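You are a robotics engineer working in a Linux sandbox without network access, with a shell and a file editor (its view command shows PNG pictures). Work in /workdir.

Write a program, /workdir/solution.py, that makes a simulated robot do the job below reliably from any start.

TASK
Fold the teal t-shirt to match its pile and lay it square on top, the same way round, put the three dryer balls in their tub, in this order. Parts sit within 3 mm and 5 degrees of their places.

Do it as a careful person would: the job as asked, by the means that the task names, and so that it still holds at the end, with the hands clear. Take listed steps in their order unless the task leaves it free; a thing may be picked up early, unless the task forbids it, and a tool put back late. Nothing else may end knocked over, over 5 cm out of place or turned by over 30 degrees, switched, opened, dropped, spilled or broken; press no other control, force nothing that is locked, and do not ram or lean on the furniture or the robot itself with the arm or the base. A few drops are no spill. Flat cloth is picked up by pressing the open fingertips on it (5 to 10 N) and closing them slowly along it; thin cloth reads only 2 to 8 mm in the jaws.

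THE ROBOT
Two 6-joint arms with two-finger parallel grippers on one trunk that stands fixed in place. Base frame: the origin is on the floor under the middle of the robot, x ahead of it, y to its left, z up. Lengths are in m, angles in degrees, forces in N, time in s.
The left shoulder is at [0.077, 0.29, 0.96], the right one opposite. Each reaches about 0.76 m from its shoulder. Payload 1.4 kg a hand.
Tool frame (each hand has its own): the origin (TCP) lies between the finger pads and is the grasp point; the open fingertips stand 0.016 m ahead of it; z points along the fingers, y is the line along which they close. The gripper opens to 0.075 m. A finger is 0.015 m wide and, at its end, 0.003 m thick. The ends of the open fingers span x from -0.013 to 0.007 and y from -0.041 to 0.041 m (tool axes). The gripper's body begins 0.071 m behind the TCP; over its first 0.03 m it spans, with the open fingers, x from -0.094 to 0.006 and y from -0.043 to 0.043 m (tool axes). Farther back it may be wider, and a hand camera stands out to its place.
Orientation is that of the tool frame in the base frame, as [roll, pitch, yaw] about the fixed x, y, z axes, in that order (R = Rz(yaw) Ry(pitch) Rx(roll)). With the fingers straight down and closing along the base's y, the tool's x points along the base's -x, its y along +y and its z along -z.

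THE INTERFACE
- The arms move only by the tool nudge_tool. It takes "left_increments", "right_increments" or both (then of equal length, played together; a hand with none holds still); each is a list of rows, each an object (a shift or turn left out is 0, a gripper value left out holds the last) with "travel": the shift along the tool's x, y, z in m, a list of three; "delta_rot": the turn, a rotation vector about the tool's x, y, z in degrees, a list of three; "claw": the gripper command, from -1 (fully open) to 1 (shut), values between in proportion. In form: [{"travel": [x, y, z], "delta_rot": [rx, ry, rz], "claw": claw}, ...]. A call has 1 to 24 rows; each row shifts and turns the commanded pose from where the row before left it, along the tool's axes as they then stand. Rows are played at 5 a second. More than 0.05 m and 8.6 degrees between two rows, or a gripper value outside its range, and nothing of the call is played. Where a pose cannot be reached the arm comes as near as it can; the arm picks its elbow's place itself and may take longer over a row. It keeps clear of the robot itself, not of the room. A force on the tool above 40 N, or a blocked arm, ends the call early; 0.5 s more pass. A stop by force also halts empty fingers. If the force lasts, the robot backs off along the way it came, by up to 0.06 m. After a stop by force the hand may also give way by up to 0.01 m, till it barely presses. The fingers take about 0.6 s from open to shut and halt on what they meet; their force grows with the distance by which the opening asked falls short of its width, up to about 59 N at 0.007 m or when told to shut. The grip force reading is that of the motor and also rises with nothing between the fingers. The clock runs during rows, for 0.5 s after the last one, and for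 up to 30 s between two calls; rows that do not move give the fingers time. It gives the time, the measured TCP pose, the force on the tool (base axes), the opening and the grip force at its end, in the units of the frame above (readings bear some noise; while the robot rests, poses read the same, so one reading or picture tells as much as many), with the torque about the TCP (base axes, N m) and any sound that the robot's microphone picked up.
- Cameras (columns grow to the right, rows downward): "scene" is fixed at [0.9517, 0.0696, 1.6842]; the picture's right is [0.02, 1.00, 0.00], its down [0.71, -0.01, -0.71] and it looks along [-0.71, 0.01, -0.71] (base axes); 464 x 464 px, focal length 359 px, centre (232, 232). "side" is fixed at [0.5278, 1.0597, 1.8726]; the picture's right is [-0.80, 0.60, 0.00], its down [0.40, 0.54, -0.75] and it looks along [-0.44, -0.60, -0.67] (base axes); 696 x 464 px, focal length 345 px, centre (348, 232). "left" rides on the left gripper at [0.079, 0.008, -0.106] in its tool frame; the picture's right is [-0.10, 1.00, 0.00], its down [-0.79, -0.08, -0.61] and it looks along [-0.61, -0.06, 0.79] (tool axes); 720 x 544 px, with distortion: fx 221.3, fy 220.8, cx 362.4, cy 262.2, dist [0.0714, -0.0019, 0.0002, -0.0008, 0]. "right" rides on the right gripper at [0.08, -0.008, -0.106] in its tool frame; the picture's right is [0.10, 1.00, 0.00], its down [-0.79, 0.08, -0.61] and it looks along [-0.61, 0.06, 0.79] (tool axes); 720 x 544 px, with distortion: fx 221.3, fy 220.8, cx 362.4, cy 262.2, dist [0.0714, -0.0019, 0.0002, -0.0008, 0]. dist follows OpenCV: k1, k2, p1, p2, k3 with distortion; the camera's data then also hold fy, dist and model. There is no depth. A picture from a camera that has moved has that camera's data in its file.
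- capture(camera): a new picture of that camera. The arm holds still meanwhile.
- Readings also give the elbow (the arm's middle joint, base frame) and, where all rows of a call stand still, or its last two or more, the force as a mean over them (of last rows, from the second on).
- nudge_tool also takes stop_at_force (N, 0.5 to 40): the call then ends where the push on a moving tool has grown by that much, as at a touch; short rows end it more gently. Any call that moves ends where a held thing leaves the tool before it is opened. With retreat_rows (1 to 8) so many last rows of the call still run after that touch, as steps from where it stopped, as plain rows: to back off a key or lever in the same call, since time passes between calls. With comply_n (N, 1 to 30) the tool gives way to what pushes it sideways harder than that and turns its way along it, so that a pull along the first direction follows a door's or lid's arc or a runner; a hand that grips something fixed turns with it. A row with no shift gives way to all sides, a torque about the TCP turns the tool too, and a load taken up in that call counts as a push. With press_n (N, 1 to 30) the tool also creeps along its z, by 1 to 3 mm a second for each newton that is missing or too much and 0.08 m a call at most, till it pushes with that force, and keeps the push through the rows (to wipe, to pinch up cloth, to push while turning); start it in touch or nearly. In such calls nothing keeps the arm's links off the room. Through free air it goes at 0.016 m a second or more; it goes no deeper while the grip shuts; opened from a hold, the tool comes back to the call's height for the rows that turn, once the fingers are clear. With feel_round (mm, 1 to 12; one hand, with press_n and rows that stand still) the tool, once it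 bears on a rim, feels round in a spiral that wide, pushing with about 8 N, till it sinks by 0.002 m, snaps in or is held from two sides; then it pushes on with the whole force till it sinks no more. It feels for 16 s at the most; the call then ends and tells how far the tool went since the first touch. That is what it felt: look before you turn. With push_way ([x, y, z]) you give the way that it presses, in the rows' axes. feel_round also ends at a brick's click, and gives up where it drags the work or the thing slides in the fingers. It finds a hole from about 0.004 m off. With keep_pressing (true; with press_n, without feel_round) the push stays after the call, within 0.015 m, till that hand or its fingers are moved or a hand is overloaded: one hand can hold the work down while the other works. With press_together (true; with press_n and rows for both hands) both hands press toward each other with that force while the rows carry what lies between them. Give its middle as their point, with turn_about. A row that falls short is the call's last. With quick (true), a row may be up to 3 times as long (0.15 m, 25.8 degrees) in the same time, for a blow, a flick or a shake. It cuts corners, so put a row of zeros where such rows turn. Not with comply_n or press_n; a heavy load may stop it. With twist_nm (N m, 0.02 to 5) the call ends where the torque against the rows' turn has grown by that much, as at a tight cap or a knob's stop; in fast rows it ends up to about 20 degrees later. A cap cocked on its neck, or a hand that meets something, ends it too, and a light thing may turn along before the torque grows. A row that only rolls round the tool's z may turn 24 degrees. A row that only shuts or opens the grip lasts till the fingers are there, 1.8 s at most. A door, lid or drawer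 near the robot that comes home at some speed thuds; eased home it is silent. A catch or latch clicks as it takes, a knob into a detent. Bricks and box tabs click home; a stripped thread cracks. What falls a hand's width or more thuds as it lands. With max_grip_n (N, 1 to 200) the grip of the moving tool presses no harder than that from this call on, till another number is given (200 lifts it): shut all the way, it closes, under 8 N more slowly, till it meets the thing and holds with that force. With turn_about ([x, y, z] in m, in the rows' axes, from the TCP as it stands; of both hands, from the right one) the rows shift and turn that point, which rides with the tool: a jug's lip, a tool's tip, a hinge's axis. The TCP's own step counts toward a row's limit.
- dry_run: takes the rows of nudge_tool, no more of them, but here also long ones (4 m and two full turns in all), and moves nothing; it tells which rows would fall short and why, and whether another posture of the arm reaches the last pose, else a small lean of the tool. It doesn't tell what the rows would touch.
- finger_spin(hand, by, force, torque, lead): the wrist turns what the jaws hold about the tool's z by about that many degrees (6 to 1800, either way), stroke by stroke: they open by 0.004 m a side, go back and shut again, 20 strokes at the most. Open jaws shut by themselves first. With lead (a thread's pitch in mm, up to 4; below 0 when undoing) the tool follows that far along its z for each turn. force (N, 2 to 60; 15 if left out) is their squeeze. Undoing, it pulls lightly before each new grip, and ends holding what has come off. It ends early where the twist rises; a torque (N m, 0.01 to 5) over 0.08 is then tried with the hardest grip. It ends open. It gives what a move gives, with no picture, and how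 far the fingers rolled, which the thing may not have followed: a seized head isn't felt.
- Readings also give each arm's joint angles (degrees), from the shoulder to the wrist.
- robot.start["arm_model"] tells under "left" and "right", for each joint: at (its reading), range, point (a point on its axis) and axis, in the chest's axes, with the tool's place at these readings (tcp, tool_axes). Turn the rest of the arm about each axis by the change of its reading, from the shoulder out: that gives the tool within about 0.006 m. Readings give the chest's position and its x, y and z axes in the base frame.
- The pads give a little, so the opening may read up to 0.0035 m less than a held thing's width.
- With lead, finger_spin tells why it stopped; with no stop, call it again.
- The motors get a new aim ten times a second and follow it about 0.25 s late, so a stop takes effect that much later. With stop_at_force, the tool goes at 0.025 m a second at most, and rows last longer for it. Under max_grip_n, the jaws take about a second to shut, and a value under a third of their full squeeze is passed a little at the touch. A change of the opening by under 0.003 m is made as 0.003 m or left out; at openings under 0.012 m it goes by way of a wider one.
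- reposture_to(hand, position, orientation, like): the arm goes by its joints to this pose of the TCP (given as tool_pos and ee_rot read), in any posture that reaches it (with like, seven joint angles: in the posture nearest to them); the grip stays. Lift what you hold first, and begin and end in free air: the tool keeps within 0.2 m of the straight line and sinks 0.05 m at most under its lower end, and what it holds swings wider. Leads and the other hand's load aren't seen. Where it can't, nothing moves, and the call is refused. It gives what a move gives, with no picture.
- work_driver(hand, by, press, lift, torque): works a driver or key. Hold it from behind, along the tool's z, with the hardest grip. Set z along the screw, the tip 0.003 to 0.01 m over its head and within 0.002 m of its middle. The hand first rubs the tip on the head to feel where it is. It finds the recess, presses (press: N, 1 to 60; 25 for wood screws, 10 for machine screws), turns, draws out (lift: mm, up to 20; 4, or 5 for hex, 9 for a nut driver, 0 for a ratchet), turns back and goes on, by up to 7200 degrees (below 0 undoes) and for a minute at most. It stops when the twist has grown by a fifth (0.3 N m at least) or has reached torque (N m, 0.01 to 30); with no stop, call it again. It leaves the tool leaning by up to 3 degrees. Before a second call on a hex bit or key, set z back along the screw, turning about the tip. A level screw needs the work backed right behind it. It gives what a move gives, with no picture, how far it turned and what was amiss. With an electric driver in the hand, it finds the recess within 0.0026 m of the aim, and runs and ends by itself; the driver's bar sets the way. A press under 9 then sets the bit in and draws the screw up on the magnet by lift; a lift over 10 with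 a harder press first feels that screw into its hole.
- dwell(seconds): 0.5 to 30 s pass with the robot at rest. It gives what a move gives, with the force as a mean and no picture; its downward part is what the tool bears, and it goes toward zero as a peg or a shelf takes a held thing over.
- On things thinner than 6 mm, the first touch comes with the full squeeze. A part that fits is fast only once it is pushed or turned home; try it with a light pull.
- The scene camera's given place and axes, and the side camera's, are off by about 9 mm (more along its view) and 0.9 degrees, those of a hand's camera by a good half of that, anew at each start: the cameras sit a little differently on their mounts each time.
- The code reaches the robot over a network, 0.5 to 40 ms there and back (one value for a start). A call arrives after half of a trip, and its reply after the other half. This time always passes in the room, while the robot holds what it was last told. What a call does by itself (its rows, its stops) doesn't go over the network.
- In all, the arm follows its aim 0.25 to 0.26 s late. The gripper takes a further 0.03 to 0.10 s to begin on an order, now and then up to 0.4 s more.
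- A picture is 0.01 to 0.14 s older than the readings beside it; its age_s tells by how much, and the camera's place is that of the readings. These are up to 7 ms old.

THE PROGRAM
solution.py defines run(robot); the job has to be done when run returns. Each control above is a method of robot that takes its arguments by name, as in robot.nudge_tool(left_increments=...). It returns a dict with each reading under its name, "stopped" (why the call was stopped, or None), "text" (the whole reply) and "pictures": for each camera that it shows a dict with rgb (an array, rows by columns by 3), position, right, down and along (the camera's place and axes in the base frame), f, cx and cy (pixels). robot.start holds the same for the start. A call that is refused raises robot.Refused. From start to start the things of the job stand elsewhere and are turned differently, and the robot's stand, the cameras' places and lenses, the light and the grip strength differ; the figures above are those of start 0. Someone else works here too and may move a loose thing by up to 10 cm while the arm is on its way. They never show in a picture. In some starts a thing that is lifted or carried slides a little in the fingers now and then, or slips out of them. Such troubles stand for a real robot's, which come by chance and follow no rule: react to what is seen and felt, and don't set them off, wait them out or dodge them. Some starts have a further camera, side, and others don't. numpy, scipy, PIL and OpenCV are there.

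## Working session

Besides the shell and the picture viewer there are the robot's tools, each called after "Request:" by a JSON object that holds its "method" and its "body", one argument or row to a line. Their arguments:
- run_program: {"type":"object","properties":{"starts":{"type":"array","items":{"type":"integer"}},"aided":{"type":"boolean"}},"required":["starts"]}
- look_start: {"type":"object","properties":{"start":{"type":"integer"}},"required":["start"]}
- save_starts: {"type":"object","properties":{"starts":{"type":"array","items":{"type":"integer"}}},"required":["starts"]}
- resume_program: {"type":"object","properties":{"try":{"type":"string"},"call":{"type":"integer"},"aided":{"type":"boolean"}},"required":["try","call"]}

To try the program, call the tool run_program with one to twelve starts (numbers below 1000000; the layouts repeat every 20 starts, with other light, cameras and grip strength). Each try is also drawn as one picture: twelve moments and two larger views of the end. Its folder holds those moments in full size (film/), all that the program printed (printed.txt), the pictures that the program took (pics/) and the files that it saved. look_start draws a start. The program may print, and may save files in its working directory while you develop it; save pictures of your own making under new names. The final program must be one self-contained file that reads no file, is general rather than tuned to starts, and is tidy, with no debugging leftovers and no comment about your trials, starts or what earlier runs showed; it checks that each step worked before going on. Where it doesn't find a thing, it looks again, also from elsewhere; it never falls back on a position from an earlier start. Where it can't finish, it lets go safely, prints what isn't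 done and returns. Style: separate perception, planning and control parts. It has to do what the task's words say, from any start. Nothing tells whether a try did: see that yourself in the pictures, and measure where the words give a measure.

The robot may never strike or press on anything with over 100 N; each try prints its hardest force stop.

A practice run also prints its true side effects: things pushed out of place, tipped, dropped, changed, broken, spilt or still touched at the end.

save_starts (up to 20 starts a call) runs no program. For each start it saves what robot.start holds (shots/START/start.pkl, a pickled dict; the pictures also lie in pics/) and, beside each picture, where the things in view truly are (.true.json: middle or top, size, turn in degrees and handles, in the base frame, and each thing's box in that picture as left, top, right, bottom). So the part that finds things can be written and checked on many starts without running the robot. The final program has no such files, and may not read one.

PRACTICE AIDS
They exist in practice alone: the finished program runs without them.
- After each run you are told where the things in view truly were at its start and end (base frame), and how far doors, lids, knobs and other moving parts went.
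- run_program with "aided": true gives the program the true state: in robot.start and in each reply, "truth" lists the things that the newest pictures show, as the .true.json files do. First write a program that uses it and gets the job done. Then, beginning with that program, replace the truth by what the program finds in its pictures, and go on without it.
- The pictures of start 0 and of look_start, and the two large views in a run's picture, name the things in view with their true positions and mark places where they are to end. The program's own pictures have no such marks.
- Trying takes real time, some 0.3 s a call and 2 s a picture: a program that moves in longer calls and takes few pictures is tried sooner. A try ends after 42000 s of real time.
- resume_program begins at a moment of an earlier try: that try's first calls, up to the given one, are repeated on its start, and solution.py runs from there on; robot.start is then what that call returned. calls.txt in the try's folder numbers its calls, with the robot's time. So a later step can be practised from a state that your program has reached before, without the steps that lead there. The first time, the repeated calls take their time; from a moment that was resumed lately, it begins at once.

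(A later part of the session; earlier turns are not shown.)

```bash
cd /workdir; cat src/60_job*; cat src/50_handling*
```

```text
# ======================================================================================
# The job: the shirt
# ======================================================================================

MOST_STARTS, MOST_LAYS = 10, 4
FUSSY_TIME = 560.0  # until which small flaws are reason to start over
LAST_TIME = 860.0  # at which the shirt is given up
FOLDED_SHOULDER, FOLDED_HEM = 0.14, 0.13  # from the middle line, within which a side counts as folded in
LEAST_STROKE = 0.1  # a shorter fold springs back
LEFT_DEEPER = 0.002  # by which the left sleeve is folded deeper, since the hem follows it only in part
EDGE_ROOM = 0.033  # that a pinch needs between the cloth and the table's edge
RIGHT_LEAD = 0.008  # by which the right hand, whose arm is stretched, is sent ahead of the left one
DRAG_HEIGHT, DRAG_SLACK = 0.15, 0.084  # to which the shoulders are lifted, and by how much that draws the shirt along
ROLL_HEIGHT, FOLD_LOOP = 0.065, 0.054  # at which they go over, and the length that the fold across takes up
FOLD_INSET = 0.016  # of the fingertips from the pile's near edge
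LEFT_LEAD, LEFT_DRAG = 0.007, 0.004  # what makes up for the stretched left arm's lag, along the pile and across it
LEAST_FLAT = 0.87
MOST_MISMATCH, WIDTH_TOLERANCE, LENGTH_TOLERANCE, MOST_OVERHANG = 0.125, 0.024, 0.04, 0.02
EXTRA_WIDTH, EXTRA_LENGTH = -0.011, 0.018  # of the folded shirt, over the outline of the pile's rounded top


class ShirtJob:
    """Folds the shirt and lays it on the pile. Each step looks first, and gives the step that is to follow."""

    def __init__(self, arms, scout, handler):
        self.arms, self.scout, self.handler = arms, scout, handler
        self.first_grips, self.starts, self.lays = [], 1, 0
        self.lay = self.body = self.sighting = None
        self.done = False

    def run(self):
        """Go through the steps, trying again or starting over after trouble; tells whether the shirt got done."""
        step, failures = self.open_up, 0
        while step is not None and self.starts <= MOST_STARTS and self.arms.time < LAST_TIME:
            print(f"{self.arms.time:4.0f} s  {step.__name__.replace('_', ' ')}")
            try:
                step, failures = step(), 0
            except SETBACKS as trouble:
                print(f"trouble: {trouble}")
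                self.handler.put_down()
                failures += 1
                if failures > 2 or isinstance(trouble, OutOfReach):
                    step, failures = self.start_over("the step does not come off"), 0
        return self.done

    def start_over(self, reason, grips=()):
        print(f"starting over: {reason}")
        self.first_grips, self.starts, self.lays = list(grips), self.starts + 1, 0
        return self.open_up

    def open_up(self):
        """Get hold of two tips of the shirt that lie far apart, and lay it out doubled between them."""
        scout, handler, table = self.scout, self.handler, self.scout.table
        firsts, self.first_grips = self.first_grips, []
        cloth = scout.sight_shirt()
        if cloth is None:
            return self.fetch
        middle = cloth.places.mean(0)
        grips = firsts + sorted(grips_at_tips(cloth, middle, 10), key=lambda grip: grip.edge[0] > middle[0] + 0.03)
        for pick in range(4):
            try:
                held = handler.pinch({"left": grips}, cloth)["left"]
            except OutOfReach:
                return self.fetch
            by_corner = pick > 0 or any(distance(held, first.edge) < 0.04 for first in firsts)
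            handler.trail_out()
            scout.go("right", (table.near + 0.07, table.right + 0.03, table.height + 0.31), 16)
            cloth = scout.shirt_in([scout.eyes.look("right")])
            if cloth is None:
                raise Trouble("the shirt is not in sight")
            grips = grips_at_tips(cloth, self.arms.tip("left")[:2], 3)
            long_enough = distance(grips[0].edge, self.arms.tip("left")[:2]) > NECK[1] - 0.01 * pick
            if by_corner and long_enough and handler.choose_grip("right", grips[:1]):
                break
            handler.let_go()
        else:
            raise Trouble("no two tips of the shirt could be had")
        handler.pinch({"right": grips[:1]}, cloth)
        self.lay = handler.lay_out(BY_TIPS)
        return self.spread_out

    def fetch(self):
        """Bring the shirt back to the free part of the table: from the pile, or from the right hand's side."""
        scout, handler, pile = self.scout, self.handler, self.scout.pile
        cloths = scout.find("right", lambda views: find_cloths(views, pile.height, within=scout.table.cells(WORK_AREA)))
        if cloths is None:
            raise Trouble("the shirt is not in sight")
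        cloth = max(cloths, key=lambda cloth: (pile.outside(cloth.places) > 0.01).sum())
        if pile.outside(cloth.rim).max() > 0.07:
            grips = [replace(grip, bite=0.04) for grip in grips_at_tips(cloth, pile.middle, 8)]
        else:
            grips = [Grip(pile.place(0.015 - pile.length / 2, 0), pile.way, bite=PINCH_OPENING)]
        handler.pinch({"right": grips}, cloth)
        handler.carry([[{"right": self.arms.tip("right") + (0, 0, 0.2)}]], 0.24, handler.headings())
        handler.put_down()
        return self.start_over("the shirt had to be fetched back")

    def spread_out(self):
        """Take the laid shirt where it will hang more open, and lay it again: in the end by its hem, front down."""
        cloth = self.scout.look_at_shirt()
        spread = find_spread(cloth, self.lay)
        if spread.lies_open() and wearers_right(cloth) * left_of(spread.outline().way)[1] < 0:
            return self.start_over("the shirt would come to lie front up", grips_to_start_over(cloth, spread))
        for grips, laying in holds_for(cloth, spread) if self.lays < MOST_LAYS else []:
            with suppress(OutOfReach):
                self.handler.pinch(grips, cloth)
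                self.lay, self.lays = self.handler.lay_out(laying), self.lays + 1
                return self.measure if laying == BY_HEM else self.spread_out
        return self.start_over("the shirt does not come open", grips_to_start_over(cloth, spread))

    def measure(self):
        """See that the shirt lies flat and front down, and where its middle line runs."""
        cloth = self.scout.look_at_shirt()
        flat = find_flat(cloth)
        if flat.overlap < LEAST_FLAT or cloth.shows_print:
            return self.spread_out
        self.body, self.sighting = find_body(cloth, flat), cloth
        return self.fold_sides

    def follow_body(self):
        """Look at the partly folded shirt, and move its body along if it has shifted."""
        cloth = self.scout.look_at_shirt()
        shift = find_drift(self.sighting, cloth)[0]
        self.body, self.sighting = replace(self.body, middle=self.body.middle + shift), cloth
        core = cloth.grid.paint(Box(self.body.place(0.12, 0), self.body.way, 0.14, 0.13, 0.0).corners())
        if cloth.mask[core].mean() < 0.95:
            raise Trouble("the shirt no longer lies flat")
        return cloth

    @property
    def width(self):
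        return self.scout.pile.width + EXTRA_WIDTH

    def is_neat(self, cloth, box, width, length=None):
        """Whether the cloth fills a rectangle of this width, and of this length if one is given."""
        flaws = [(1 - cloth.match(box)) / MOST_MISMATCH, abs(box.width - width) / WIDTH_TOLERANCE,
                 abs(box.length - (length or box.length)) / LENGTH_TOLERANCE]
        return max(flaws) < (1 if self.arms.time < FUSSY_TIME else 2)

    def fold_sides(self):
        """Fold both sides in over the back, the right one parallel to the left one and at the pile's width from it."""
        half = self.width / 2
        for _ in range(7):
            cloth, body = self.follow_body(), self.body
            open_sleeve = {side: side_edge(cloth, body, side, 0.25, 0.48).max(initial=0) > FOLDED_SHOULDER
                           for side in (-1, 1)}
            flanks = {side: flank_edge(cloth, body, side) for side in (-1, 1)}
            shoulder = np.clip(self.width - (shoulder_edge(cloth, body, -1) or half), half - 0.015, half + 0.015)
            hem = min(self.width - hem_edge(cloth, body, -1), half + 0.007)
            if open_sleeve[-1]:
                self.fold_sleeve(cloth, -1, half - LEFT_DEEPER)
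            elif flanks[-1] > FOLDED_HEM:
                self.fold_corner(cloth, -1, flanks[-1], half + LEFT_DEEPER)
            elif open_sleeve[1]:
                self.fold_whole_side(cloth, shoulder, hem)
            elif flanks[1] > hem + 0.035:
                self.fold_corner(cloth, 1, flanks[1], hem)
            else:
                break
        return self.draw_clear

    def fold_sleeve(self, cloth, side, line):
        """Carry a sleeve over the back, so that the fold lies this far from the middle line."""
        handler, body = self.handler, self.body
        held = handler.pinch({"left": [sleeve_grip(cloth, body, side)]}, cloth)["left"]
        start = self.arms.tip("left")[:2]
        end = start - side * fold_stroke(side * body.local(held)[1], line) * left_of(body.way)
        handler.carry([[{"left": place} for place in fold_arc(start, end, self.scout.table.height, 0.024, LOW_ARC)]],
                      (0.16, 0.16, 0.16, 0.12, 0.12), {"left": heading_of(-body.way)})
        handler.let_go()

    def fold_whole_side(self, cloth, shoulder, hem):
        """Fold the right side by its sleeve and hem at once, on lines this far from the middle; else its sleeve."""
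        handler, body = self.handler, self.body
        try:
            held = handler.pinch({"left": hem_grips(cloth, body, 1), "right": [sleeve_grip(cloth, body, 1)]}, cloth)
        except OutOfReach:
            return self.fold_sleeve(cloth, 1, shoulder)
        routes = {}
        for hand, line, arc in (("left", hem, ARC), ("right", shoulder, HALF_ARC + ARC[2:])):
            start = self.arms.tip(hand)[:2]
            end = start - max(fold_stroke(body.local(held[hand])[1], line), LEAST_STROKE) * left_of(body.way)
            routes[hand] = fold_arc(start, end, self.scout.table.height, 0.024, arc)
        headings = handler.headings()
        stations = [dict(zip(routes, places)) for places in zip(*routes.values())]
        handler.carry([stations], 0.14, headings, right_sways=HALF_ARC_SWAYS)
        handler.let_go(["left"])
        self.scout.go("left", *PARKING["left"])
        handler.carry([[{"right": place} for place in routes["right"][len(ARC):]]], 0.16, headings)
        handler.let_go()

    def fold_corner(self, cloth, side, edge, line):
        """Fold a hem corner, which lies this far from the middle line, in on a line nearer to it."""
        handler, body = self.handler, self.body
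        handler.pinch({"left": hem_grips(cloth, body, side)}, cloth)
        start = self.arms.tip("left")[:2]
        end = start - side * max(fold_stroke(edge, line), LEAST_STROKE) * left_of(body.way) - 0.015 * body.way
        handler.carry([[{"left": place} for place in fold_arc(start, end, self.scout.table.height, 0.02)]],
                      0.16, handler.headings())
        handler.let_go()

    def draw_clear(self):
        """Draw the narrow shirt away from the table's edge, until a finger has room in front of the shoulders."""
        for _ in range(2):
            cloth = self.follow_body()
            strip = find_strip(cloth, self.body)
            if not self.is_neat(cloth, strip, self.width + 0.002):
                return self.start_over("the sides did not fold straight")
            nearest = min(grip.edge[0] for grip, in end_grips(cloth, strip, SHOULDER_PINCH).values())
            short = self.scout.table.near + EDGE_ROOM - nearest
            if short < 0.008:
                break
            self.handler.draw(strip.place(0.12 - strip.length / 2, 0), -strip.way, short + 0.015)
        return self.fold_across

    def fold_across(self):
        """Draw the shirt nearer by its shoulders, then roll them onto the hem, so low that the sleeves stay in."""
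        scout, handler, table = self.scout, self.handler, self.scout.table
        cloth = self.follow_body()
        strip = find_strip(cloth, self.body)
        hold = handler.take_end(cloth, strip, SHOULDER_PINCH)
        top = scout.pile.length + EXTRA_LENGTH - strip.length / 2 + hold.along

        def station(ahead, height, turned):
            skew = (1 - 2 * turned) * (hold.skew / 2 + RIGHT_LEAD)
            return pair_places(hold.middle - ahead * strip.way, hold.span, -strip.way, table.height + height, skew)

        def route(back, short):
            end = back - DRAG_SLACK + 2 * top + FOLD_LOOP - short
            return [station(back, DRAG_HEIGHT, 0), station(back + 0.045, ROLL_HEIGHT + 0.02, 0.25),
                    station(back + 0.13, ROLL_HEIGHT, 0.5), station(end - 0.09, ROLL_HEIGHT, 1),
                    station(end - 0.02, 0.052, 1), station(end, 0.03, 1)]

        back = table.near - 0.035 - hold.middle[0]
        easings = ((0, 0), (0.012, 0), (0, 0.015), (0.012, 0.03), (0.025, 0.05))
        handler.carry((route(back + less, short) for less, short in easings), 0.16, handler.headings(), END_LEAN)
        handler.let_go()
        return self.stack

    def stack(self):
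        """Hang the folded shirt from its fold, carry it over the balls, and lay it on the pile, collar first."""
        scout, handler, arms = self.scout, self.handler, self.arms
        pile = scout.look_at_pile()
        cloth = scout.look_at_shirt(0.012)
        packet = box_around(cloth.places, AHEAD, cloth.height)
        if not (cloth.shows_print and self.is_neat(cloth, packet, pile.width - 0.002, pile.length)):
            return self.start_over("the folded shirt does not match the pile")
        hold = handler.take_end(cloth, packet, FOLD_PINCH)
        depth = max(pile.length + EXTRA_LENGTH, packet.length + 0.015) - 0.025
        lifts = ((0.5, scout.table.height + 0.8 * depth), (0.3, pile.height + depth + 0.07))
        handler.carry([[pair_places(hold.middle + ahead * depth * packet.way, hold.span, packet.way, height)
                        for ahead, height in lifts]], 0.2, handler.headings(), END_LEAN)
        headings = {hand: heading + heading_of(pile.way) - heading_of(packet.way)
                    for hand, heading in handler.headings().items()}

        def station(ahead, height):
            middle = pile.place(FOLD_INSET - pile.length / 2 + ahead, -LEFT_DRAG)
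            return pair_places(middle, hold.span, pile.way, pile.height + height, -LEFT_LEAD)

        handler.carry(([station(0.04, depth + 0.08), station(far, depth + 0.03), station(far, depth - 0.02),
                        station(0.35 * far, 0.5 * depth), station(0.02, 0.05)]
                       for far in np.arange(depth + 0.01, depth - 0.08, -0.01)),
                      (0.24, 0.15, 0.12, 0.12, 0.12), headings, END_LEAN)
        strain = (arms.lag("left") - arms.lag("right"))[:2] @ left_of(pile.way) / 2 * at(left_of(pile.way), 0)
< truncated lines 267-524 >
...le is None:
            raise Trouble("the pile is not in sight")
        self.pile = pile
        return pile

    def look_at_stack(self):
        """The pile with the shirt on it."""
        def finder(views):
            return [cloth for cloth in find_cloths(views, self.pile.height + FOLDED_THICKNESS)
                    if self.pile.outside(cloth.places).min() < -0.05]

        stacks = self.find("right", finder)
        if stacks is None:
            raise Trouble("the pile is not in sight")
        return stacks[0]

    def close_up(self, view, cloth, place, reach):
        """The part of a sighting that lies around a place, as a closer view shows it; None if it does not."""
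        grid = Grid(place - reach, place + reach)
        within = cloth.grid.value(cloth.seen, grid.points(0))
        return next(iter(find_cloths([view], cloth.height, grid, 0.0005, within, self.table.near)), None)

    def shift_at(self, view, cloth, grip):
        """How far from its place in a sighting a grip shows in a closer view."""
        close = self.close_up(view, cloth, grip.edge, 0.12)
        if close is not None:
            side = None if grip.sideward is None else find_side(close, grip.edge, grip.inward, grip.sideward)
            known = 0.0 if side is None else min(side - CORNER_ROOM, 0.02) * grip.sideward
            around = np.linalg.norm(close.grid.points(0)[..., :2] - grip.edge - known, axis=-1) < 0.065
            shift, misfit = find_shift(cloth, close, around, 0.024, known)
            if misfit < 0.22:
                return shift if side is None else known + grip.inward * (shift @ grip.inward)
        raise Trouble("the shirt is no longer where it was seen")

    def floor_at(self, place):
        return self.pile.height if self.pile.outside(place) < 0.03 else self.table.height

    def obstacles(self):
        return ball_spheres(self.balls) + (rim_spheres(self.tub) if self.tub else [])


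# ======================================================================================
# Control: handling cloth
# ======================================================================================

HOVER, PRESS_FORCE = 0.07, 8.0
TENSION = 0.005  # by which the hands are told farther apart than the taut cloth lets them go
HANGING_SIDE = 0.325  # left of the board, where both hands reach high
LAY_OVERHANG = 0.025  # by which the edge of a laid shirt comes to lie beyond the fingertips


class Handler:
    """The ways in which the hands take, carry and lay cloth."""

    def __init__(self, arms, scout):
        self.arms, self.scout = arms, scout
        self.holding, self.pressing = set(), False

    def holds(self, hand):
        return self.arms.opening(hand) > LEAST_HOLD

    def headings(self):
        return {hand: self.arms.heading(hand) for hand in self.holding}

    def span(self):
        return distance(self.arms.tip("left")[:2], self.arms.tip("right")[:2])

    def over(self, grip, turn, height):
        """The TCP's place when the fingertips stand this high over a grip."""
        middle = grip.middle(self.scout.table, turn)
        return at(middle, self.scout.floor_at(middle) + height) - fingertip_offset(turn.as_matrix())

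    def choose_grip(self, hand, grips, others=()):
        """The first of these grips that a hand can get at from where it is, and its attitude there; else None."""
        obstacles = self.scout.obstacles() + list(others)
        if OTHER[hand] in self.holding:
            obstacles += hand_body(*self.arms.aim[OTHER[hand]])
        for grip in grips:
            middle = grip.middle(self.scout.table)
            floor = self.scout.floor_at(middle)
            for turn in rank_attitudes(hand, at(middle, floor), floor, obstacles, heading_of(grip.inward), grip.like,
                                       most_lean=PINCH_LEAN):
                if self.arms.can_go({hand: [(self.over(grip, turn, height), turn) for height in (0.15, HOVER, -0.03)]}):
                    return grip, turn
        return None

    def approach(self, choices):
        """Bring each hand over the first of its grips that it can get at; gives these grips and the attitudes."""
        grips, turns, bodies, self.scout.shirt = {}, {}, [], None
        for hand in choices:
            if OTHER[hand] not in self.holding | set(grips):
                self.scout.make_way(hand)
            grip, turn = grips[hand], turns[hand] = self.choose_grip(hand, choices[hand], bodies) or (None, None)
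            if grip is None:
                raise OutOfReach(f"the {hand} hand cannot get at the shirt")
            path = [(self.over(grip, turn, height), turn) for height in (0.15, HOVER)]
            self.arms.move({hand: path}, (0.6, 0.3), grip.opening)
            bodies = hand_body(self.over(grip, turn, 0), turn)
        return grips, turns

    def press(self, poses):
        """Bring the open fingertips down to poses on a surface, and press them on it."""
        arms = self.arms
        resting = {hand: arms.push(hand) for hand in poses}
        depths = {hand: max(PRESS_FORCE * give_at(hand, place) - 0.004, 0.003) for hand, (place, _) in poses.items()}
        arms.move({hand: [(place + (0, 0, 0.018), turn), place - (0, 0, 0.003),
                          place - (0, 0, depths[hand]) - creep_at(hand, place)]
                   for hand, (place, turn) in poses.items()}, (0.14, 0.036, 0.075))
        for _ in range(2):
            missing = {hand: PRESS_FORCE - arms.push(hand) + resting[hand] for hand in poses}
            paths = {hand: [arms.aim[hand][0] - (0, 0, min(missing[hand] * give_at(hand, place), 0.014))]
                     for hand, (place, _) in poses.items() if missing[hand] > 2}
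            if paths:
                arms.move(paths, 0.075)

    def pinch(self, choices, cloth):
        """Take the cloth with each hand at one of its grips; gives the places of this sighting that they hold."""
        arms, (grips, turns) = self.arms, self.approach(choices)
        shifts, amiss = {}, list(grips)
        for last in (False, False, True):
            for hand in amiss:
                view = self.scout.eyes.look(hand)
                shifts[hand] = self.scout.shift_at(view, cloth, grips[hand])
                turns[hand] = levelled(turns[hand], view.turn)
            shifts = keep_apart(grips, shifts, amiss)
            shifted = {hand: replace(grips[hand], edge=grips[hand].edge + shifts[hand]) for hand in amiss}
            self.press({hand: (self.over(shifted[hand], turns[hand], 0), turns[hand]) for hand in amiss})
            self.holding, self.pressing = self.holding | set(amiss), True
            arms.grip(amiss, 0.0)
            amiss = [hand for hand in amiss if arms.opening(hand) <= (LEAST_HOLD if last else grips[hand].thickness)]
            if not amiss:
                return {hand: arms.tip(hand)[:2] - shifts[hand] for hand in grips}
            self.holding -= set(amiss)
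            arms.move({hand: [arms.place(hand) + (0, 0, 0.008)] for hand in amiss}, 0.2)
            arms.grip(amiss, grips[amiss[0]].opening)
            arms.move({hand: [self.over(grips[hand], turns[hand], HOVER)] for hand in amiss}, 0.2)
            grips.update({hand: replace(grips[hand], bite=grips[hand].bite + 0.007) for hand in amiss})
        raise Trouble(f"the {amiss[0]} hand gets no cloth between its fingers")

    def draw(self, place, way, length):
        """Press the left hand's open fingertips on the cloth at a place, and draw the cloth along the table."""
        arms = self.arms
        grip = Grip(place, left_of(way), bite=PINCH_OPENING / 2)
        turn = self.approach({"left": [grip]})[1]["left"]
        self.press({"left": (self.over(grip, turn, 0), turn)})
        arms.move({"left": [arms.aim["left"][0] + at(length * way, 0)]}, 0.05)
        arms.move({"left": [arms.place("left") + (0, 0, height) for height in (0.02, 0.12)]}, (0.15, 0.4))

    def carry(self, routes, speeds, headings, lean=0.0, right_sways=0.0):
        """Take the holding hands along the first route that they can go: stations of their fingertips' places."""
        scout, arms = self.scout, self.arms
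        for stations in routes:
            try:
                paths = {hand: [carry_pose(hand, station[hand], headings[hand], lean, sway * (hand == "right"),
                                           scout.floor_at(station[hand]), scout.obstacles())
                                for station, sway in zip(stations, np.broadcast_to(right_sways, len(stations)))]
                         for hand in stations[0]}
            except Trouble:
                continue
            paces = list(np.broadcast_to(speeds, len(stations)))
            if self.pressing:
                paths = {hand: [arms.place(hand) + (0, 0, 0.005)] + path for hand, path in paths.items()}
                paces.insert(0, 0.2)
            if arms.can_go(paths):
                self.pressing = False
                arms.move(paths, paces)
                if not all(self.holds(hand) for hand in self.holding):
                    raise Trouble("the shirt has slipped out of a hand")
                return stations
        raise Trouble("the hands cannot carry the shirt that way")

    def let_go(self, hands=HANDS):
        """Open the holding hands and lift them clear; leaning fingers are first drawn back out of the cloth."""
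        arms, hands = self.arms, [hand for hand in hands if hand in self.holding]
        self.holding, self.pressing = self.holding - set(hands), False
        if hands:
            with suppress(Trouble):
                arms.grip(hands, 0.03)
                if min(arms.turn(hand).apply([0, 0, -1])[2] for hand in hands) < np.cos(np.radians(20)):
                    arms.move({hand: [arms.aim[hand][0] + arms.turn(hand).apply([0, 0, -0.04])] for hand in hands}, 0.2)
            arms.rise(hands, 0.13)

    def put_down(self):
        """Lower whatever the hands still hold onto the free part of the table, and let go."""
        arms, table, self.scout.shirt = self.arms, self.scout.table, None
        with suppress(Trouble):
            for hand in [hand for hand in self.holding if not self.holds(hand)]:
                self.holding.remove(hand)
                self.scout.go(hand, *PARKING[hand])
            tips = {hand: arms.tip(hand) for hand in self.holding}
            middle = np.mean(list(tips.values()) or [at(table.board, 0)], axis=0)
            if middle[2] > table.height + 0.12:
                spot = np.array([table.near + 0.17, table.right + (0.28 if "left" in tips else 0.19)])
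                highs = table.height + np.array([0.55, 0.45, 0.35]) if middle[1] < table.right + 0.12 else [middle[2]]
                self.carry(([{hand: place + tip - middle for hand, tip in tips.items()}
                             for place in (at(middle, high), at(spot, high), at(spot, table.height + 0.09))]
                            for high in highs), 0.3, self.headings())
        self.let_go()

    def trail_out(self):
        """Hang the shirt from the left hand and draw it out along the table, its lowest tip trailing last."""
        table, start = self.scout.table, self.arms.tip("left")
        first = np.array([table.near + 0.12, table.right + 0.02])
        last = np.array([table.near + 0.19, table.left - 0.06])
        path = [at((start[:2] + first) / 2, table.height + 0.45), at(first, table.height + 0.6),
                at(last - (0, 0.04), table.height + 0.06), at(last, table.height + 0.02)]
        self.carry([[{"left": place} for place in path]], (0.45, 0.45, 0.3, 0.15), self.headings())

    def draw_taut(self, middle, way, span, widest, step, headings, lean=0.0, skew=0.0):
        """Draw the hands apart, about a middle and square to a way, until the cloth is taut; gives their span."""
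        while span < widest:
            span += step
            self.carry([[pair_places(middle[:2], span, way, middle[2], skew)]], 0.1, headings, lean)
            if span - self.span() > 0.014:
                return self.span()
        return span

    def take_end(self, cloth, box, pinch):
        """Lift the near end of a narrow shirt a little, taut between the hands; gives their hold."""
        grips, way = end_grips(cloth, box, pinch), box.way * np.sign(box.way[0])
        held, tips = self.pinch(grips, cloth), {hand: self.arms.tip(hand)[:2] for hand in HANDS}
        crept = {hand: (held[hand] - grips[hand][0].edge) @ left_of(way) * left_of(way) for hand in HANDS}
        left, right = (tips[hand] - crept[hand] for hand in HANDS)
        middle, span = (left + right) / 2, (left - right) @ left_of(way)
        skew = (grips["left"][0].edge - grips["right"][0].edge) @ way
        span = self.draw_taut(at(middle, self.scout.table.height + 0.045), way, span - 0.004, span + 0.03, 0.012,
                              self.headings(), END_LEAN, skew)
        return EndHold(middle, np.mean([box.local(place)[0] for place in held.values()]), span + TENSION, skew)

    def hang(self, laying):
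        """Lift the shirt clear with both hands and draw it taut; gives the hands' span and their headings."""
        table, arms, span = self.scout.table, self.arms, self.span()
        swing = 90 - heading_of(arms.tip("left") - arms.tip("right"))
        headings = {hand: heading + swing for hand, heading in self.headings().items()}
        middle = np.array([table.near + 0.14, table.right + max(laying.side, HANGING_SIDE),
                           table.height + laying.depth + 0.06])
        self.carry([[{hand: arms.tip(hand) + (0, 0, 0.09) for hand in HANDS}]], 0.2, self.headings())
        self.carry([[pair_places(middle[:2], span, AHEAD, middle[2])]], 0.4, headings)
        return self.draw_taut(middle, AHEAD, span, laying.widest, 0.02, headings), headings

    def lay_out(self, laying):
        """Hang the shirt from both hands, then lay it on the table by drawing it away from the robot."""
        (span, headings), table, depth = self.hang(laying), self.scout.table, laying.depth

        def station(ahead, side, height):
            return pair_places(np.array([table.near + ahead, table.right + side]), span, AHEAD, table.height + height)

        starts = (-0.035, -0.025, -0.015, 0.0, 0.03)
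        first = self.carry(([station(start, max(laying.side, HANGING_SIDE), depth + 0.04)] for start in starts),
                           0.15, headings)[0]
        start = first["left"][0] - table.near
        last = self.carry(([station(start + laying.slide, side, depth - 0.04), station(end - 0.04, side, 0.07),
                            station(end, side, 0.02)]
                           for side in laying.side + np.array([0, 0.012, 0.025, 0.05])
                           for end in laying.end - np.array([0, 0.015, 0.03])),
                          (0.2, 0.24, 0.12), headings)[-1]
        self.let_go()
        return Lay((last["left"] + last["right"])[:2] / 2 + LAY_OVERHANG * AHEAD, span, -AHEAD, laying.held)
```

```bash
cd /workdir; sed -n 262,407p src/60_job*; sed -n 1,125p src/50_handling*
```

```text
        handler.carry(([station(0.04, depth + 0.08), station(far, depth + 0.03), station(far, depth - 0.02),
                        station(0.35 * far, 0.5 * depth), station(0.02, 0.05)]
                       for far in np.arange(depth + 0.01, depth - 0.08, -0.01)),
                      (0.24, 0.15, 0.12, 0.12, 0.12), headings, END_LEAN)
        strain = (arms.lag("left") - arms.lag("right"))[:2] @ left_of(pile.way) / 2 * at(left_of(pile.way), 0)
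        lags = {hand: arms.lag(hand) + SIDE[hand] * strain for hand in HANDS}
        handler.carry(([{hand: place - share * lags[hand] for hand, place in station(0, 0.022).items()}]
                       for share in (1, 0)), 0.1, headings, END_LEAN)
        handler.let_go()
        return self.check_stack

    def check_stack(self):
        """See that the shirt keeps to the pile's edges; if not, it is taken off again while there is time."""
        out = overhangs(self.scout.look_at_stack(), self.scout.pile)
        self.done = max(out.max(), out.sum(0).max() - 0.008) < MOST_OVERHANG
        print(f"the shirt stands out up to {out.max():.3f} m beyond the pile")
        return None if self.done or self.arms.time > FUSSY_TIME else self.fetch


# ======================================================================================
# The job: the balls
# ======================================================================================

BALL_COUNT, BALL_SQUEEZE = 3, 15.0
RELEASE_HEIGHT = 0.018  # of a ball's middle over the tub's rim, so that the fingers open above the rim


class BallJob:
    """Puts the balls in their tub."""

    def __init__(self, arms, scout):
        self.arms, self.scout = arms, scout

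    def run(self):
        """Move ball after ball, looking in between; tells whether all are seen in the tub."""
        for _ in range(10):
            try:
                loose, inside = self.look()
                if not loose:
                    return len(inside) >= BALL_COUNT
                self.move_ball(loose, inside)
            except SETBACKS as trouble:
                print(f"trouble with a ball: {trouble}")
                self.set_down()
        return False

    def look(self):
        """The balls outside the tub, the nearest first, and those in it."""
        scout, table = self.scout, self.scout.table
        scout.make_way("right")
        scout.go("right", at((scout.tub.middle if scout.tub else table.board) - (0.18, 0.02), table.height + 0.26), 20)
        close = [scout.eyes.look("right")]
        scout.tub = find_tub(close, table) or scout.find("right", lambda views: find_tub(views, table))
        if scout.tub is None:
            raise Trouble("the tub is not in sight")
        inside = [ball for ball in find_balls(close, table.height + BALL_HEIGHT) if scout.tub.outside(ball) < 0]
        loose = []

        def all_found(views):
            loose[:] = [ball for ball in find_balls(views, table.height + BALL_HEIGHT)
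                        if scout.tub.outside(ball) > 0.005 and ball[0] > table.near]
            return len(loose) + len(inside) >= BALL_COUNT

        if not scout.find("right", all_found) and not loose:
            scout.find("left", all_found)
        return sorted(loose, key=lambda ball: ball[0]), inside

    def reach(self, hand, place, obstacles, **options):
        """An attitude in which a hand can come down on a place; None if there is none."""
        floor = self.scout.table.height + BALL_HEIGHT - BALL_RADIUS
        for turn in rank_attitudes(hand, place - (0, 0, 0.012), floor, obstacles, **options):
            if self.arms.can_go({hand: [(place + (0, 0, height), turn) for height in (0.12, 0.0)]}):
                return turn
        return None

    def move_ball(self, loose, inside):
        arms, scout, ball = self.arms, self.scout, loose[0]
        obstacles = ball_spheres(loose[1:] + inside) + rim_spheres(scout.tub)
        hand = "right" if ball[1] < 0.08 else "left"
        scout.make_way(hand)
        nearest = min((sphere[:2] for sphere in obstacles), key=lambda place: distance(place, ball[:2]))
        jaws = heading_of(nearest - ball[:2]) + 90 if distance(nearest, ball[:2]) < 0.07 else None
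        turn = self.reach(hand, ball, obstacles, jaws=jaws)
        if turn is None:
            raise Trouble("a ball is out of reach")
        arms.move({hand: [(ball + (0, 0, 0.14), turn), ball + (0, 0, HOVER)]}, (0.5, 0.24), FULL_OPENING)
        seen = find_balls([scout.eyes.look(hand)], ball[2], Grid(ball[:2] - 0.07, ball[:2] + 0.07))
        near = [other for other in seen if distance(other, ball) < 0.025]
        if not near:
            raise Trouble("a ball is no longer where it was seen")
        ball = near[0] - arms.lag(hand)
        arms.move({hand: [ball + (0, 0, 0.045), ball]}, 0.1)
        arms.grip([hand], 0.0, max_grip_n=BALL_SQUEEZE)
        self.check_hold(hand)
        arms.move({hand: [ball + (0, 0, 0.1)]}, 0.2)
        for spot in free_spots(scout.tub, inside):
            spot = at(spot, scout.tub.height + RELEASE_HEIGHT)
            turn = self.reach(hand, spot, obstacles, like=arms.wish[hand], tilt=40)
            if turn is not None:
                break
        else:
            raise Trouble("the tub is out of reach")
        arms.move({hand: [(spot + (0, 0, 0.05), turn)]}, 0.2, rest=1)
        self.check_hold(hand)
        arms.move({hand: [spot - arms.lag(hand)]}, 0.08)
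        arms.grip([hand], 2 * BALL_RADIUS + 0.012)
        arms.rise([hand], 0.1)

    def holds(self, hand):
        return 1.4 * BALL_RADIUS < self.arms.opening(hand) < 2.3 * BALL_RADIUS

    def check_hold(self, hand):
        if not self.holds(hand):
            raise Trouble("the ball is not between the fingers")

    def set_down(self):
        """Put a ball that is still in a hand down on the bare table."""
        arms, table = self.arms, self.scout.table
        for hand in filter(self.holds, HANDS):
            spot = np.array([table.near + 0.12, table.board[1] + 0.08, table.height + BALL_RADIUS + 0.003])
            with suppress(Trouble):
                arms.rise([hand], 0.08)
                arms.move({hand: [(spot + (0, 0, 0.12), attitude(bearing(hand, spot), 6)), spot]}, (0.2, 0.1))
                arms.grip([hand], FULL_OPENING)


def run(robot):
    arms = Arms(robot)
    scout = Scout(robot, arms)
    handler = Handler(arms, scout)
    undone = {"shirt": "the shirt does not lie neatly on its pile", "balls": "not all the balls are seen in their tub"}
    try:
        scout.survey()
        for name, job in (("shirt", ShirtJob(arms, scout, handler)), ("balls", BallJob(arms, scout))):
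            if job.run():
                del undone[name]
    except SETBACKS as trouble:
        print(trouble)
    handler.let_go()
    with suppress(Trouble):
        scout.make_way("right")
        scout.make_way("left")
    if undone:
        print("Not done: " + "; ".join(undone.values()))
    else:
        print("Done: the shirt lies on its pile and the balls are in their tub.")


# ======================================================================================
# Control: looking about
# ======================================================================================

# Poses (place, lean) from which a hand's camera shows its side of the table: the usual two, then two more.
LOOKOUTS = {"left": [((0.42, 0.22, 1.07), 22), ((0.25, 0.22, 1.05), 13),
                     ((0.3, 0.02, 1.08), 20), ((0.3, 0.45, 1.08), 20)],
            "right": [((0.42, -0.25, 1.07), 22), ((0.26, -0.36, 1.07), 19),
                      ((0.3, -0.5, 1.08), 20), ((0.3, -0.15, 1.08), 20)]}
PARKING = {"left": ((0.3, 0.48, 1.05), 15), "right": LOOKOUTS["right"][1]}
FINGER_LENGTH, FOLDED_THICKNESS = 0.016, 0.016


class Scout:
    """Looks about, and keeps what is known of the table and of the things that stand on it."""

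    def __init__(self, robot, arms):
        self.arms, self.eyes = arms, Eyes(robot, arms)
        self.start_views = {hand: View(robot.start["pictures"][hand], arms.place(hand), arms.turn(hand),
                                       arms.opening(hand)) for hand in HANDS}
        self.table = self.pile = self.tub = None
        self.shirt = None  # the latest sighting, as long as no hand has gone for the shirt
        self.balls = []

    def go(self, hand, place, lean):
        """Take an empty hand up and to a pose high over the table."""
        arms = self.arms
        if self.table and arms.tip(hand)[2] < self.table.height + 0.1:
            arms.rise([hand], 0.11)
        if distance(arms.aim[hand][0], place) > 0.005:
            arms.swing_to(hand, place, attitude(0, lean), FULL_OPENING)

    def make_way(self, hand):
        """Park the other hand; this one first, if it is the farther over on the wrong side."""
        other = OTHER[hand]
        if self.arms.place(hand)[1] * SIDE[hand] > max(self.arms.place(other)[1] * SIDE[other], 0.1):
            self.go(hand, *PARKING[hand])
        self.go(other, *PARKING[other])

    def find(self, hand, finder):
        """What finder makes of a hand's views from its usual lookouts or, failing that, from more; else None."""
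        self.make_way(hand)
        views, found = [], None
        for lookout in LOOKOUTS[hand]:
            self.go(hand, *lookout)
            views.append(self.eyes.look(hand))
            found = finder(views) if len(views) > 1 else None
            if found:
                break
        return found or None

    def calibrate(self):
        views = {hand: [self.start_views[hand]] for hand in HANDS}
        for index in (0, 1):
            poses = {hand: LOOKOUTS[hand][index] for hand in HANDS}
            self.arms.move({hand: [(place, attitude(0, lean))] for hand, (place, lean) in poses.items()},
                           0.7, FULL_OPENING)
            for hand in HANDS:
                views[hand].append(self.eyes.shoot(hand))
        for hand in HANDS:
            self.eyes.calibrate(hand, views[hand])
        return views["left"][1:], views["right"][1:]

    def survey(self):
        """Put the cameras right, and find the table, the pile, the balls and the tub."""
        left, right = self.calibrate()
        height = find_table_height(left + right)
        table = find_table(left + right, height) or self.find("right", lambda views: find_table(left + views, height))
        pile = find_pile(right, height + 0.03) or self.find("right", lambda views: find_pile(views, height + 0.03))
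        if table is None or pile is None:
            raise Trouble("the table with the balls, or the pile, is not in sight")
        rgb, seen = from_above(left, WORK_AREA, height)
        bare = places_of(WORK_AREA, morph(WORK_AREA, is_wood(rgb) & seen, cv2.MORPH_ERODE, 0.07))
        spot = bare[np.linalg.norm(bare - (table.near + 0.18, table.left - 0.15), axis=1).argmin()]
        heights = self.feel_heights({"left": at(spot, height), "right": at(pile.middle, pile.height)})
        self.table = find_table(left + right + list(self.start_views.values()), heights["left"]) or table
        self.pile = find_pile(right, heights["right"]) or pile
        self.balls, self.tub = find_balls(right, self.table.height + BALL_HEIGHT), find_tub(right, self.table)

    def feel_heights(self, places):
        """Lower the fingers onto surfaces that are about at these places; gives the surfaces' heights."""
        arms, heights = self.arms, {}
        arms.move({hand: [(place + (0, 0, 0.12), attitude(bearing(hand, place), 8)), place + (0, 0, 0.04)]
                   for hand, place in places.items()}, (0.5, 0.15), opening=0.02, rest=1)
        sag = {hand: arms.lag(hand)[2] for hand in places}
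        for _ in range(12):
            arms.move({hand: [arms.aim[hand][0] - (0, 0, 0.007)] for hand in places if hand not in heights}, 0.035)
            heights.update({hand: arms.place(hand)[2] - FINGER_LENGTH for hand in places
                            if hand not in heights and arms.lag(hand)[2] - sag[hand] > 0.007})
            if len(heights) == len(places):
                break
        arms.rise(places, 0.12)
        if len(heights) < len(places):
            raise Trouble("there is no surface where one was seen")
        return heights

    def shirt_in(self, views, thickness=0.004):
        """The largest teal thing on the table to the left of the pile; None if there is none."""
        beside_pile = WORK_AREA.points(0)[..., 1] > self.pile.corners(0.03)[:, 1].max()
        cloths = find_cloths(views, self.table.height + thickness, within=self.table.cells(WORK_AREA) & beside_pile,
                             near=self.table.near)
        return cloths[0] if cloths else None

    def sight_shirt(self, thickness=0.004):
        self.shirt = self.shirt or self.find("left", lambda views: self.shirt_in(views, thickness))
        return self.shirt

    def look_at_shirt(self, thickness=0.004):
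        if self.sight_shirt(thickness) is None:
            raise Trouble("the shirt is not in sight")
        return self.shirt

    def look_at_pile(self):
        pile = self.find("right", lambda views: find_pile(views, self.pile.height))
        if pile is None:
            raise Trouble("the pile is not in sight")
        self.pile = pile
        return pile

    def look_at_stack(self):
        """The pile with the shirt on it."""
        def finder(views):
            return [cloth for cloth in find_cloths(views, self.pile.height + FOLDED_THICKNESS)
```

```bash
cd /workdir; for n in 138 142 144 147; do echo == $n; cat runs/024_start$n/printed.txt; done
```

```text
== 138
  13 s  open up
  69 s  spread out
  99 s  spread out
 128 s  measure
 134 s  fold sides
 185 s  draw clear
 198 s  fold across
 223 s  stack
 261 s  check stack
the shirt stands out up to 0.030 m beyond the pile
 268 s  fetch
starting over: the shirt had to be fetched back
 296 s  open up
trouble: the hands cannot carry the shirt that way
 352 s  open up
trouble: the hands cannot carry the shirt that way
 407 s  open up
trouble: the hands cannot carry the shirt that way
starting over: the step does not come off
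 463 s  open up
trouble: the hands cannot carry the shirt that way
 530 s  open up
trouble: the hands cannot carry the shirt that way
 594 s  open up
trouble: the hands cannot carry the shirt that way
starting over: the step does not come off
 648 s  open up
trouble: the hands cannot carry the shirt that way
 706 s  open up
trouble: the hands cannot carry the shirt that way
 761 s  open up
trouble: the hands cannot carry the shirt that way
starting over: the step does not come off
 816 s  open up
trouble: stopped in row 13 (left hand): the held thing left the tool; the commanded pose is now the measured one
 839 s  open up
trouble: the left hand gets no cloth between its fingers
Not done: the shirt does not lie neatly on its pile
== 142
  13 s  open up
  68 s  spread out
  99 s  spread out
 132 s  spread out
 162 s  measure
 168 s  fold sides
 222 s  draw clear
 234 s  fold across
 265 s  stack
 313 s  check stack
the shirt stands out up to 0.026 m beyond the pile
 319 s  fetch
starting over: the shirt had to be fetched back
 343 s  open up
trouble: the hands cannot carry the shirt that way
 399 s  open up
trouble: the shirt has slipped out of a hand
 470 s  open up
 534 s  spread out
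trouble: the right hand gets no cloth between its fingers
 574 s  spread out
trouble: the right hand gets no cloth between its fingers
 614 s  spread out
trouble: the right hand gets no cloth between its fingers
starting over: the step does not come off
 650 s  open up
 718 s  spread out
 761 s  spread out
 799 s  measure
 805 s  fold sides
trouble with a ball: a ball is no longer where it was seen
Not done: the shirt does not lie neatly on its pile
== 144
  14 s  open up
  71 s  spread out
 103 s  spread out
 132 s  measure
 137 s  fold sides
 197 s  draw clear
starting over: the sides did not fold straight
 209 s  open up
 266 s  spread out
 298 s  spread out
starting over: the shirt does not come open
 304 s  open up
 357 s  spread out
 395 s  spread out
starting over: the shirt does not come open
 401 s  open up
 454 s  spread out
 490 s  spread out
starting over: the shirt does not come open
 497 s  open up
 546 s  spread out
 576 s  spread out
starting over: the shirt does not come open
 582 s  open up
 632 s  spread out
 668 s  spread out
 703 s  spread out
 733 s  measure
 739 s  spread out
 766 s  spread out
starting over: the shirt does not come open
 772 s  open up
 823 s  spread out
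 856 s  spread out
starting over: the shirt does not come open
Not done: the shirt does not lie neatly on its pile
== 147
  12 s  open up
  69 s  spread out
  99 s  spread out
 128 s  measure
 134 s  fold sides
 261 s  draw clear
starting over: the sides did not fold straight
 261 s  open up
 322 s  spread out
 351 s  spread out
starting over: the shirt does not come open
 357 s  open up
trouble: stopped in row 1 (right hand): the held thing left the tool; the commanded pose is now the measured one
 405 s  open up
 466 s  spread out
 493 s  spread out
trouble: the shirt has slipped out of a hand
 518 s  spread out
starting over: the shirt does not come open
 523 s  open up
trouble: the left hand gets no cloth between its fingers
 548 s  open up
 607 s  spread out
 636 s  spread out
starting over: the shirt would come to lie front up
 642 s  open up
 678 s  spread out
 716 s  spread out
 744 s  spread out
 775 s  measure
 781 s  fold sides
trouble: the shirt no longer lies flat
Not done: the shirt does not lie neatly on its pile
```

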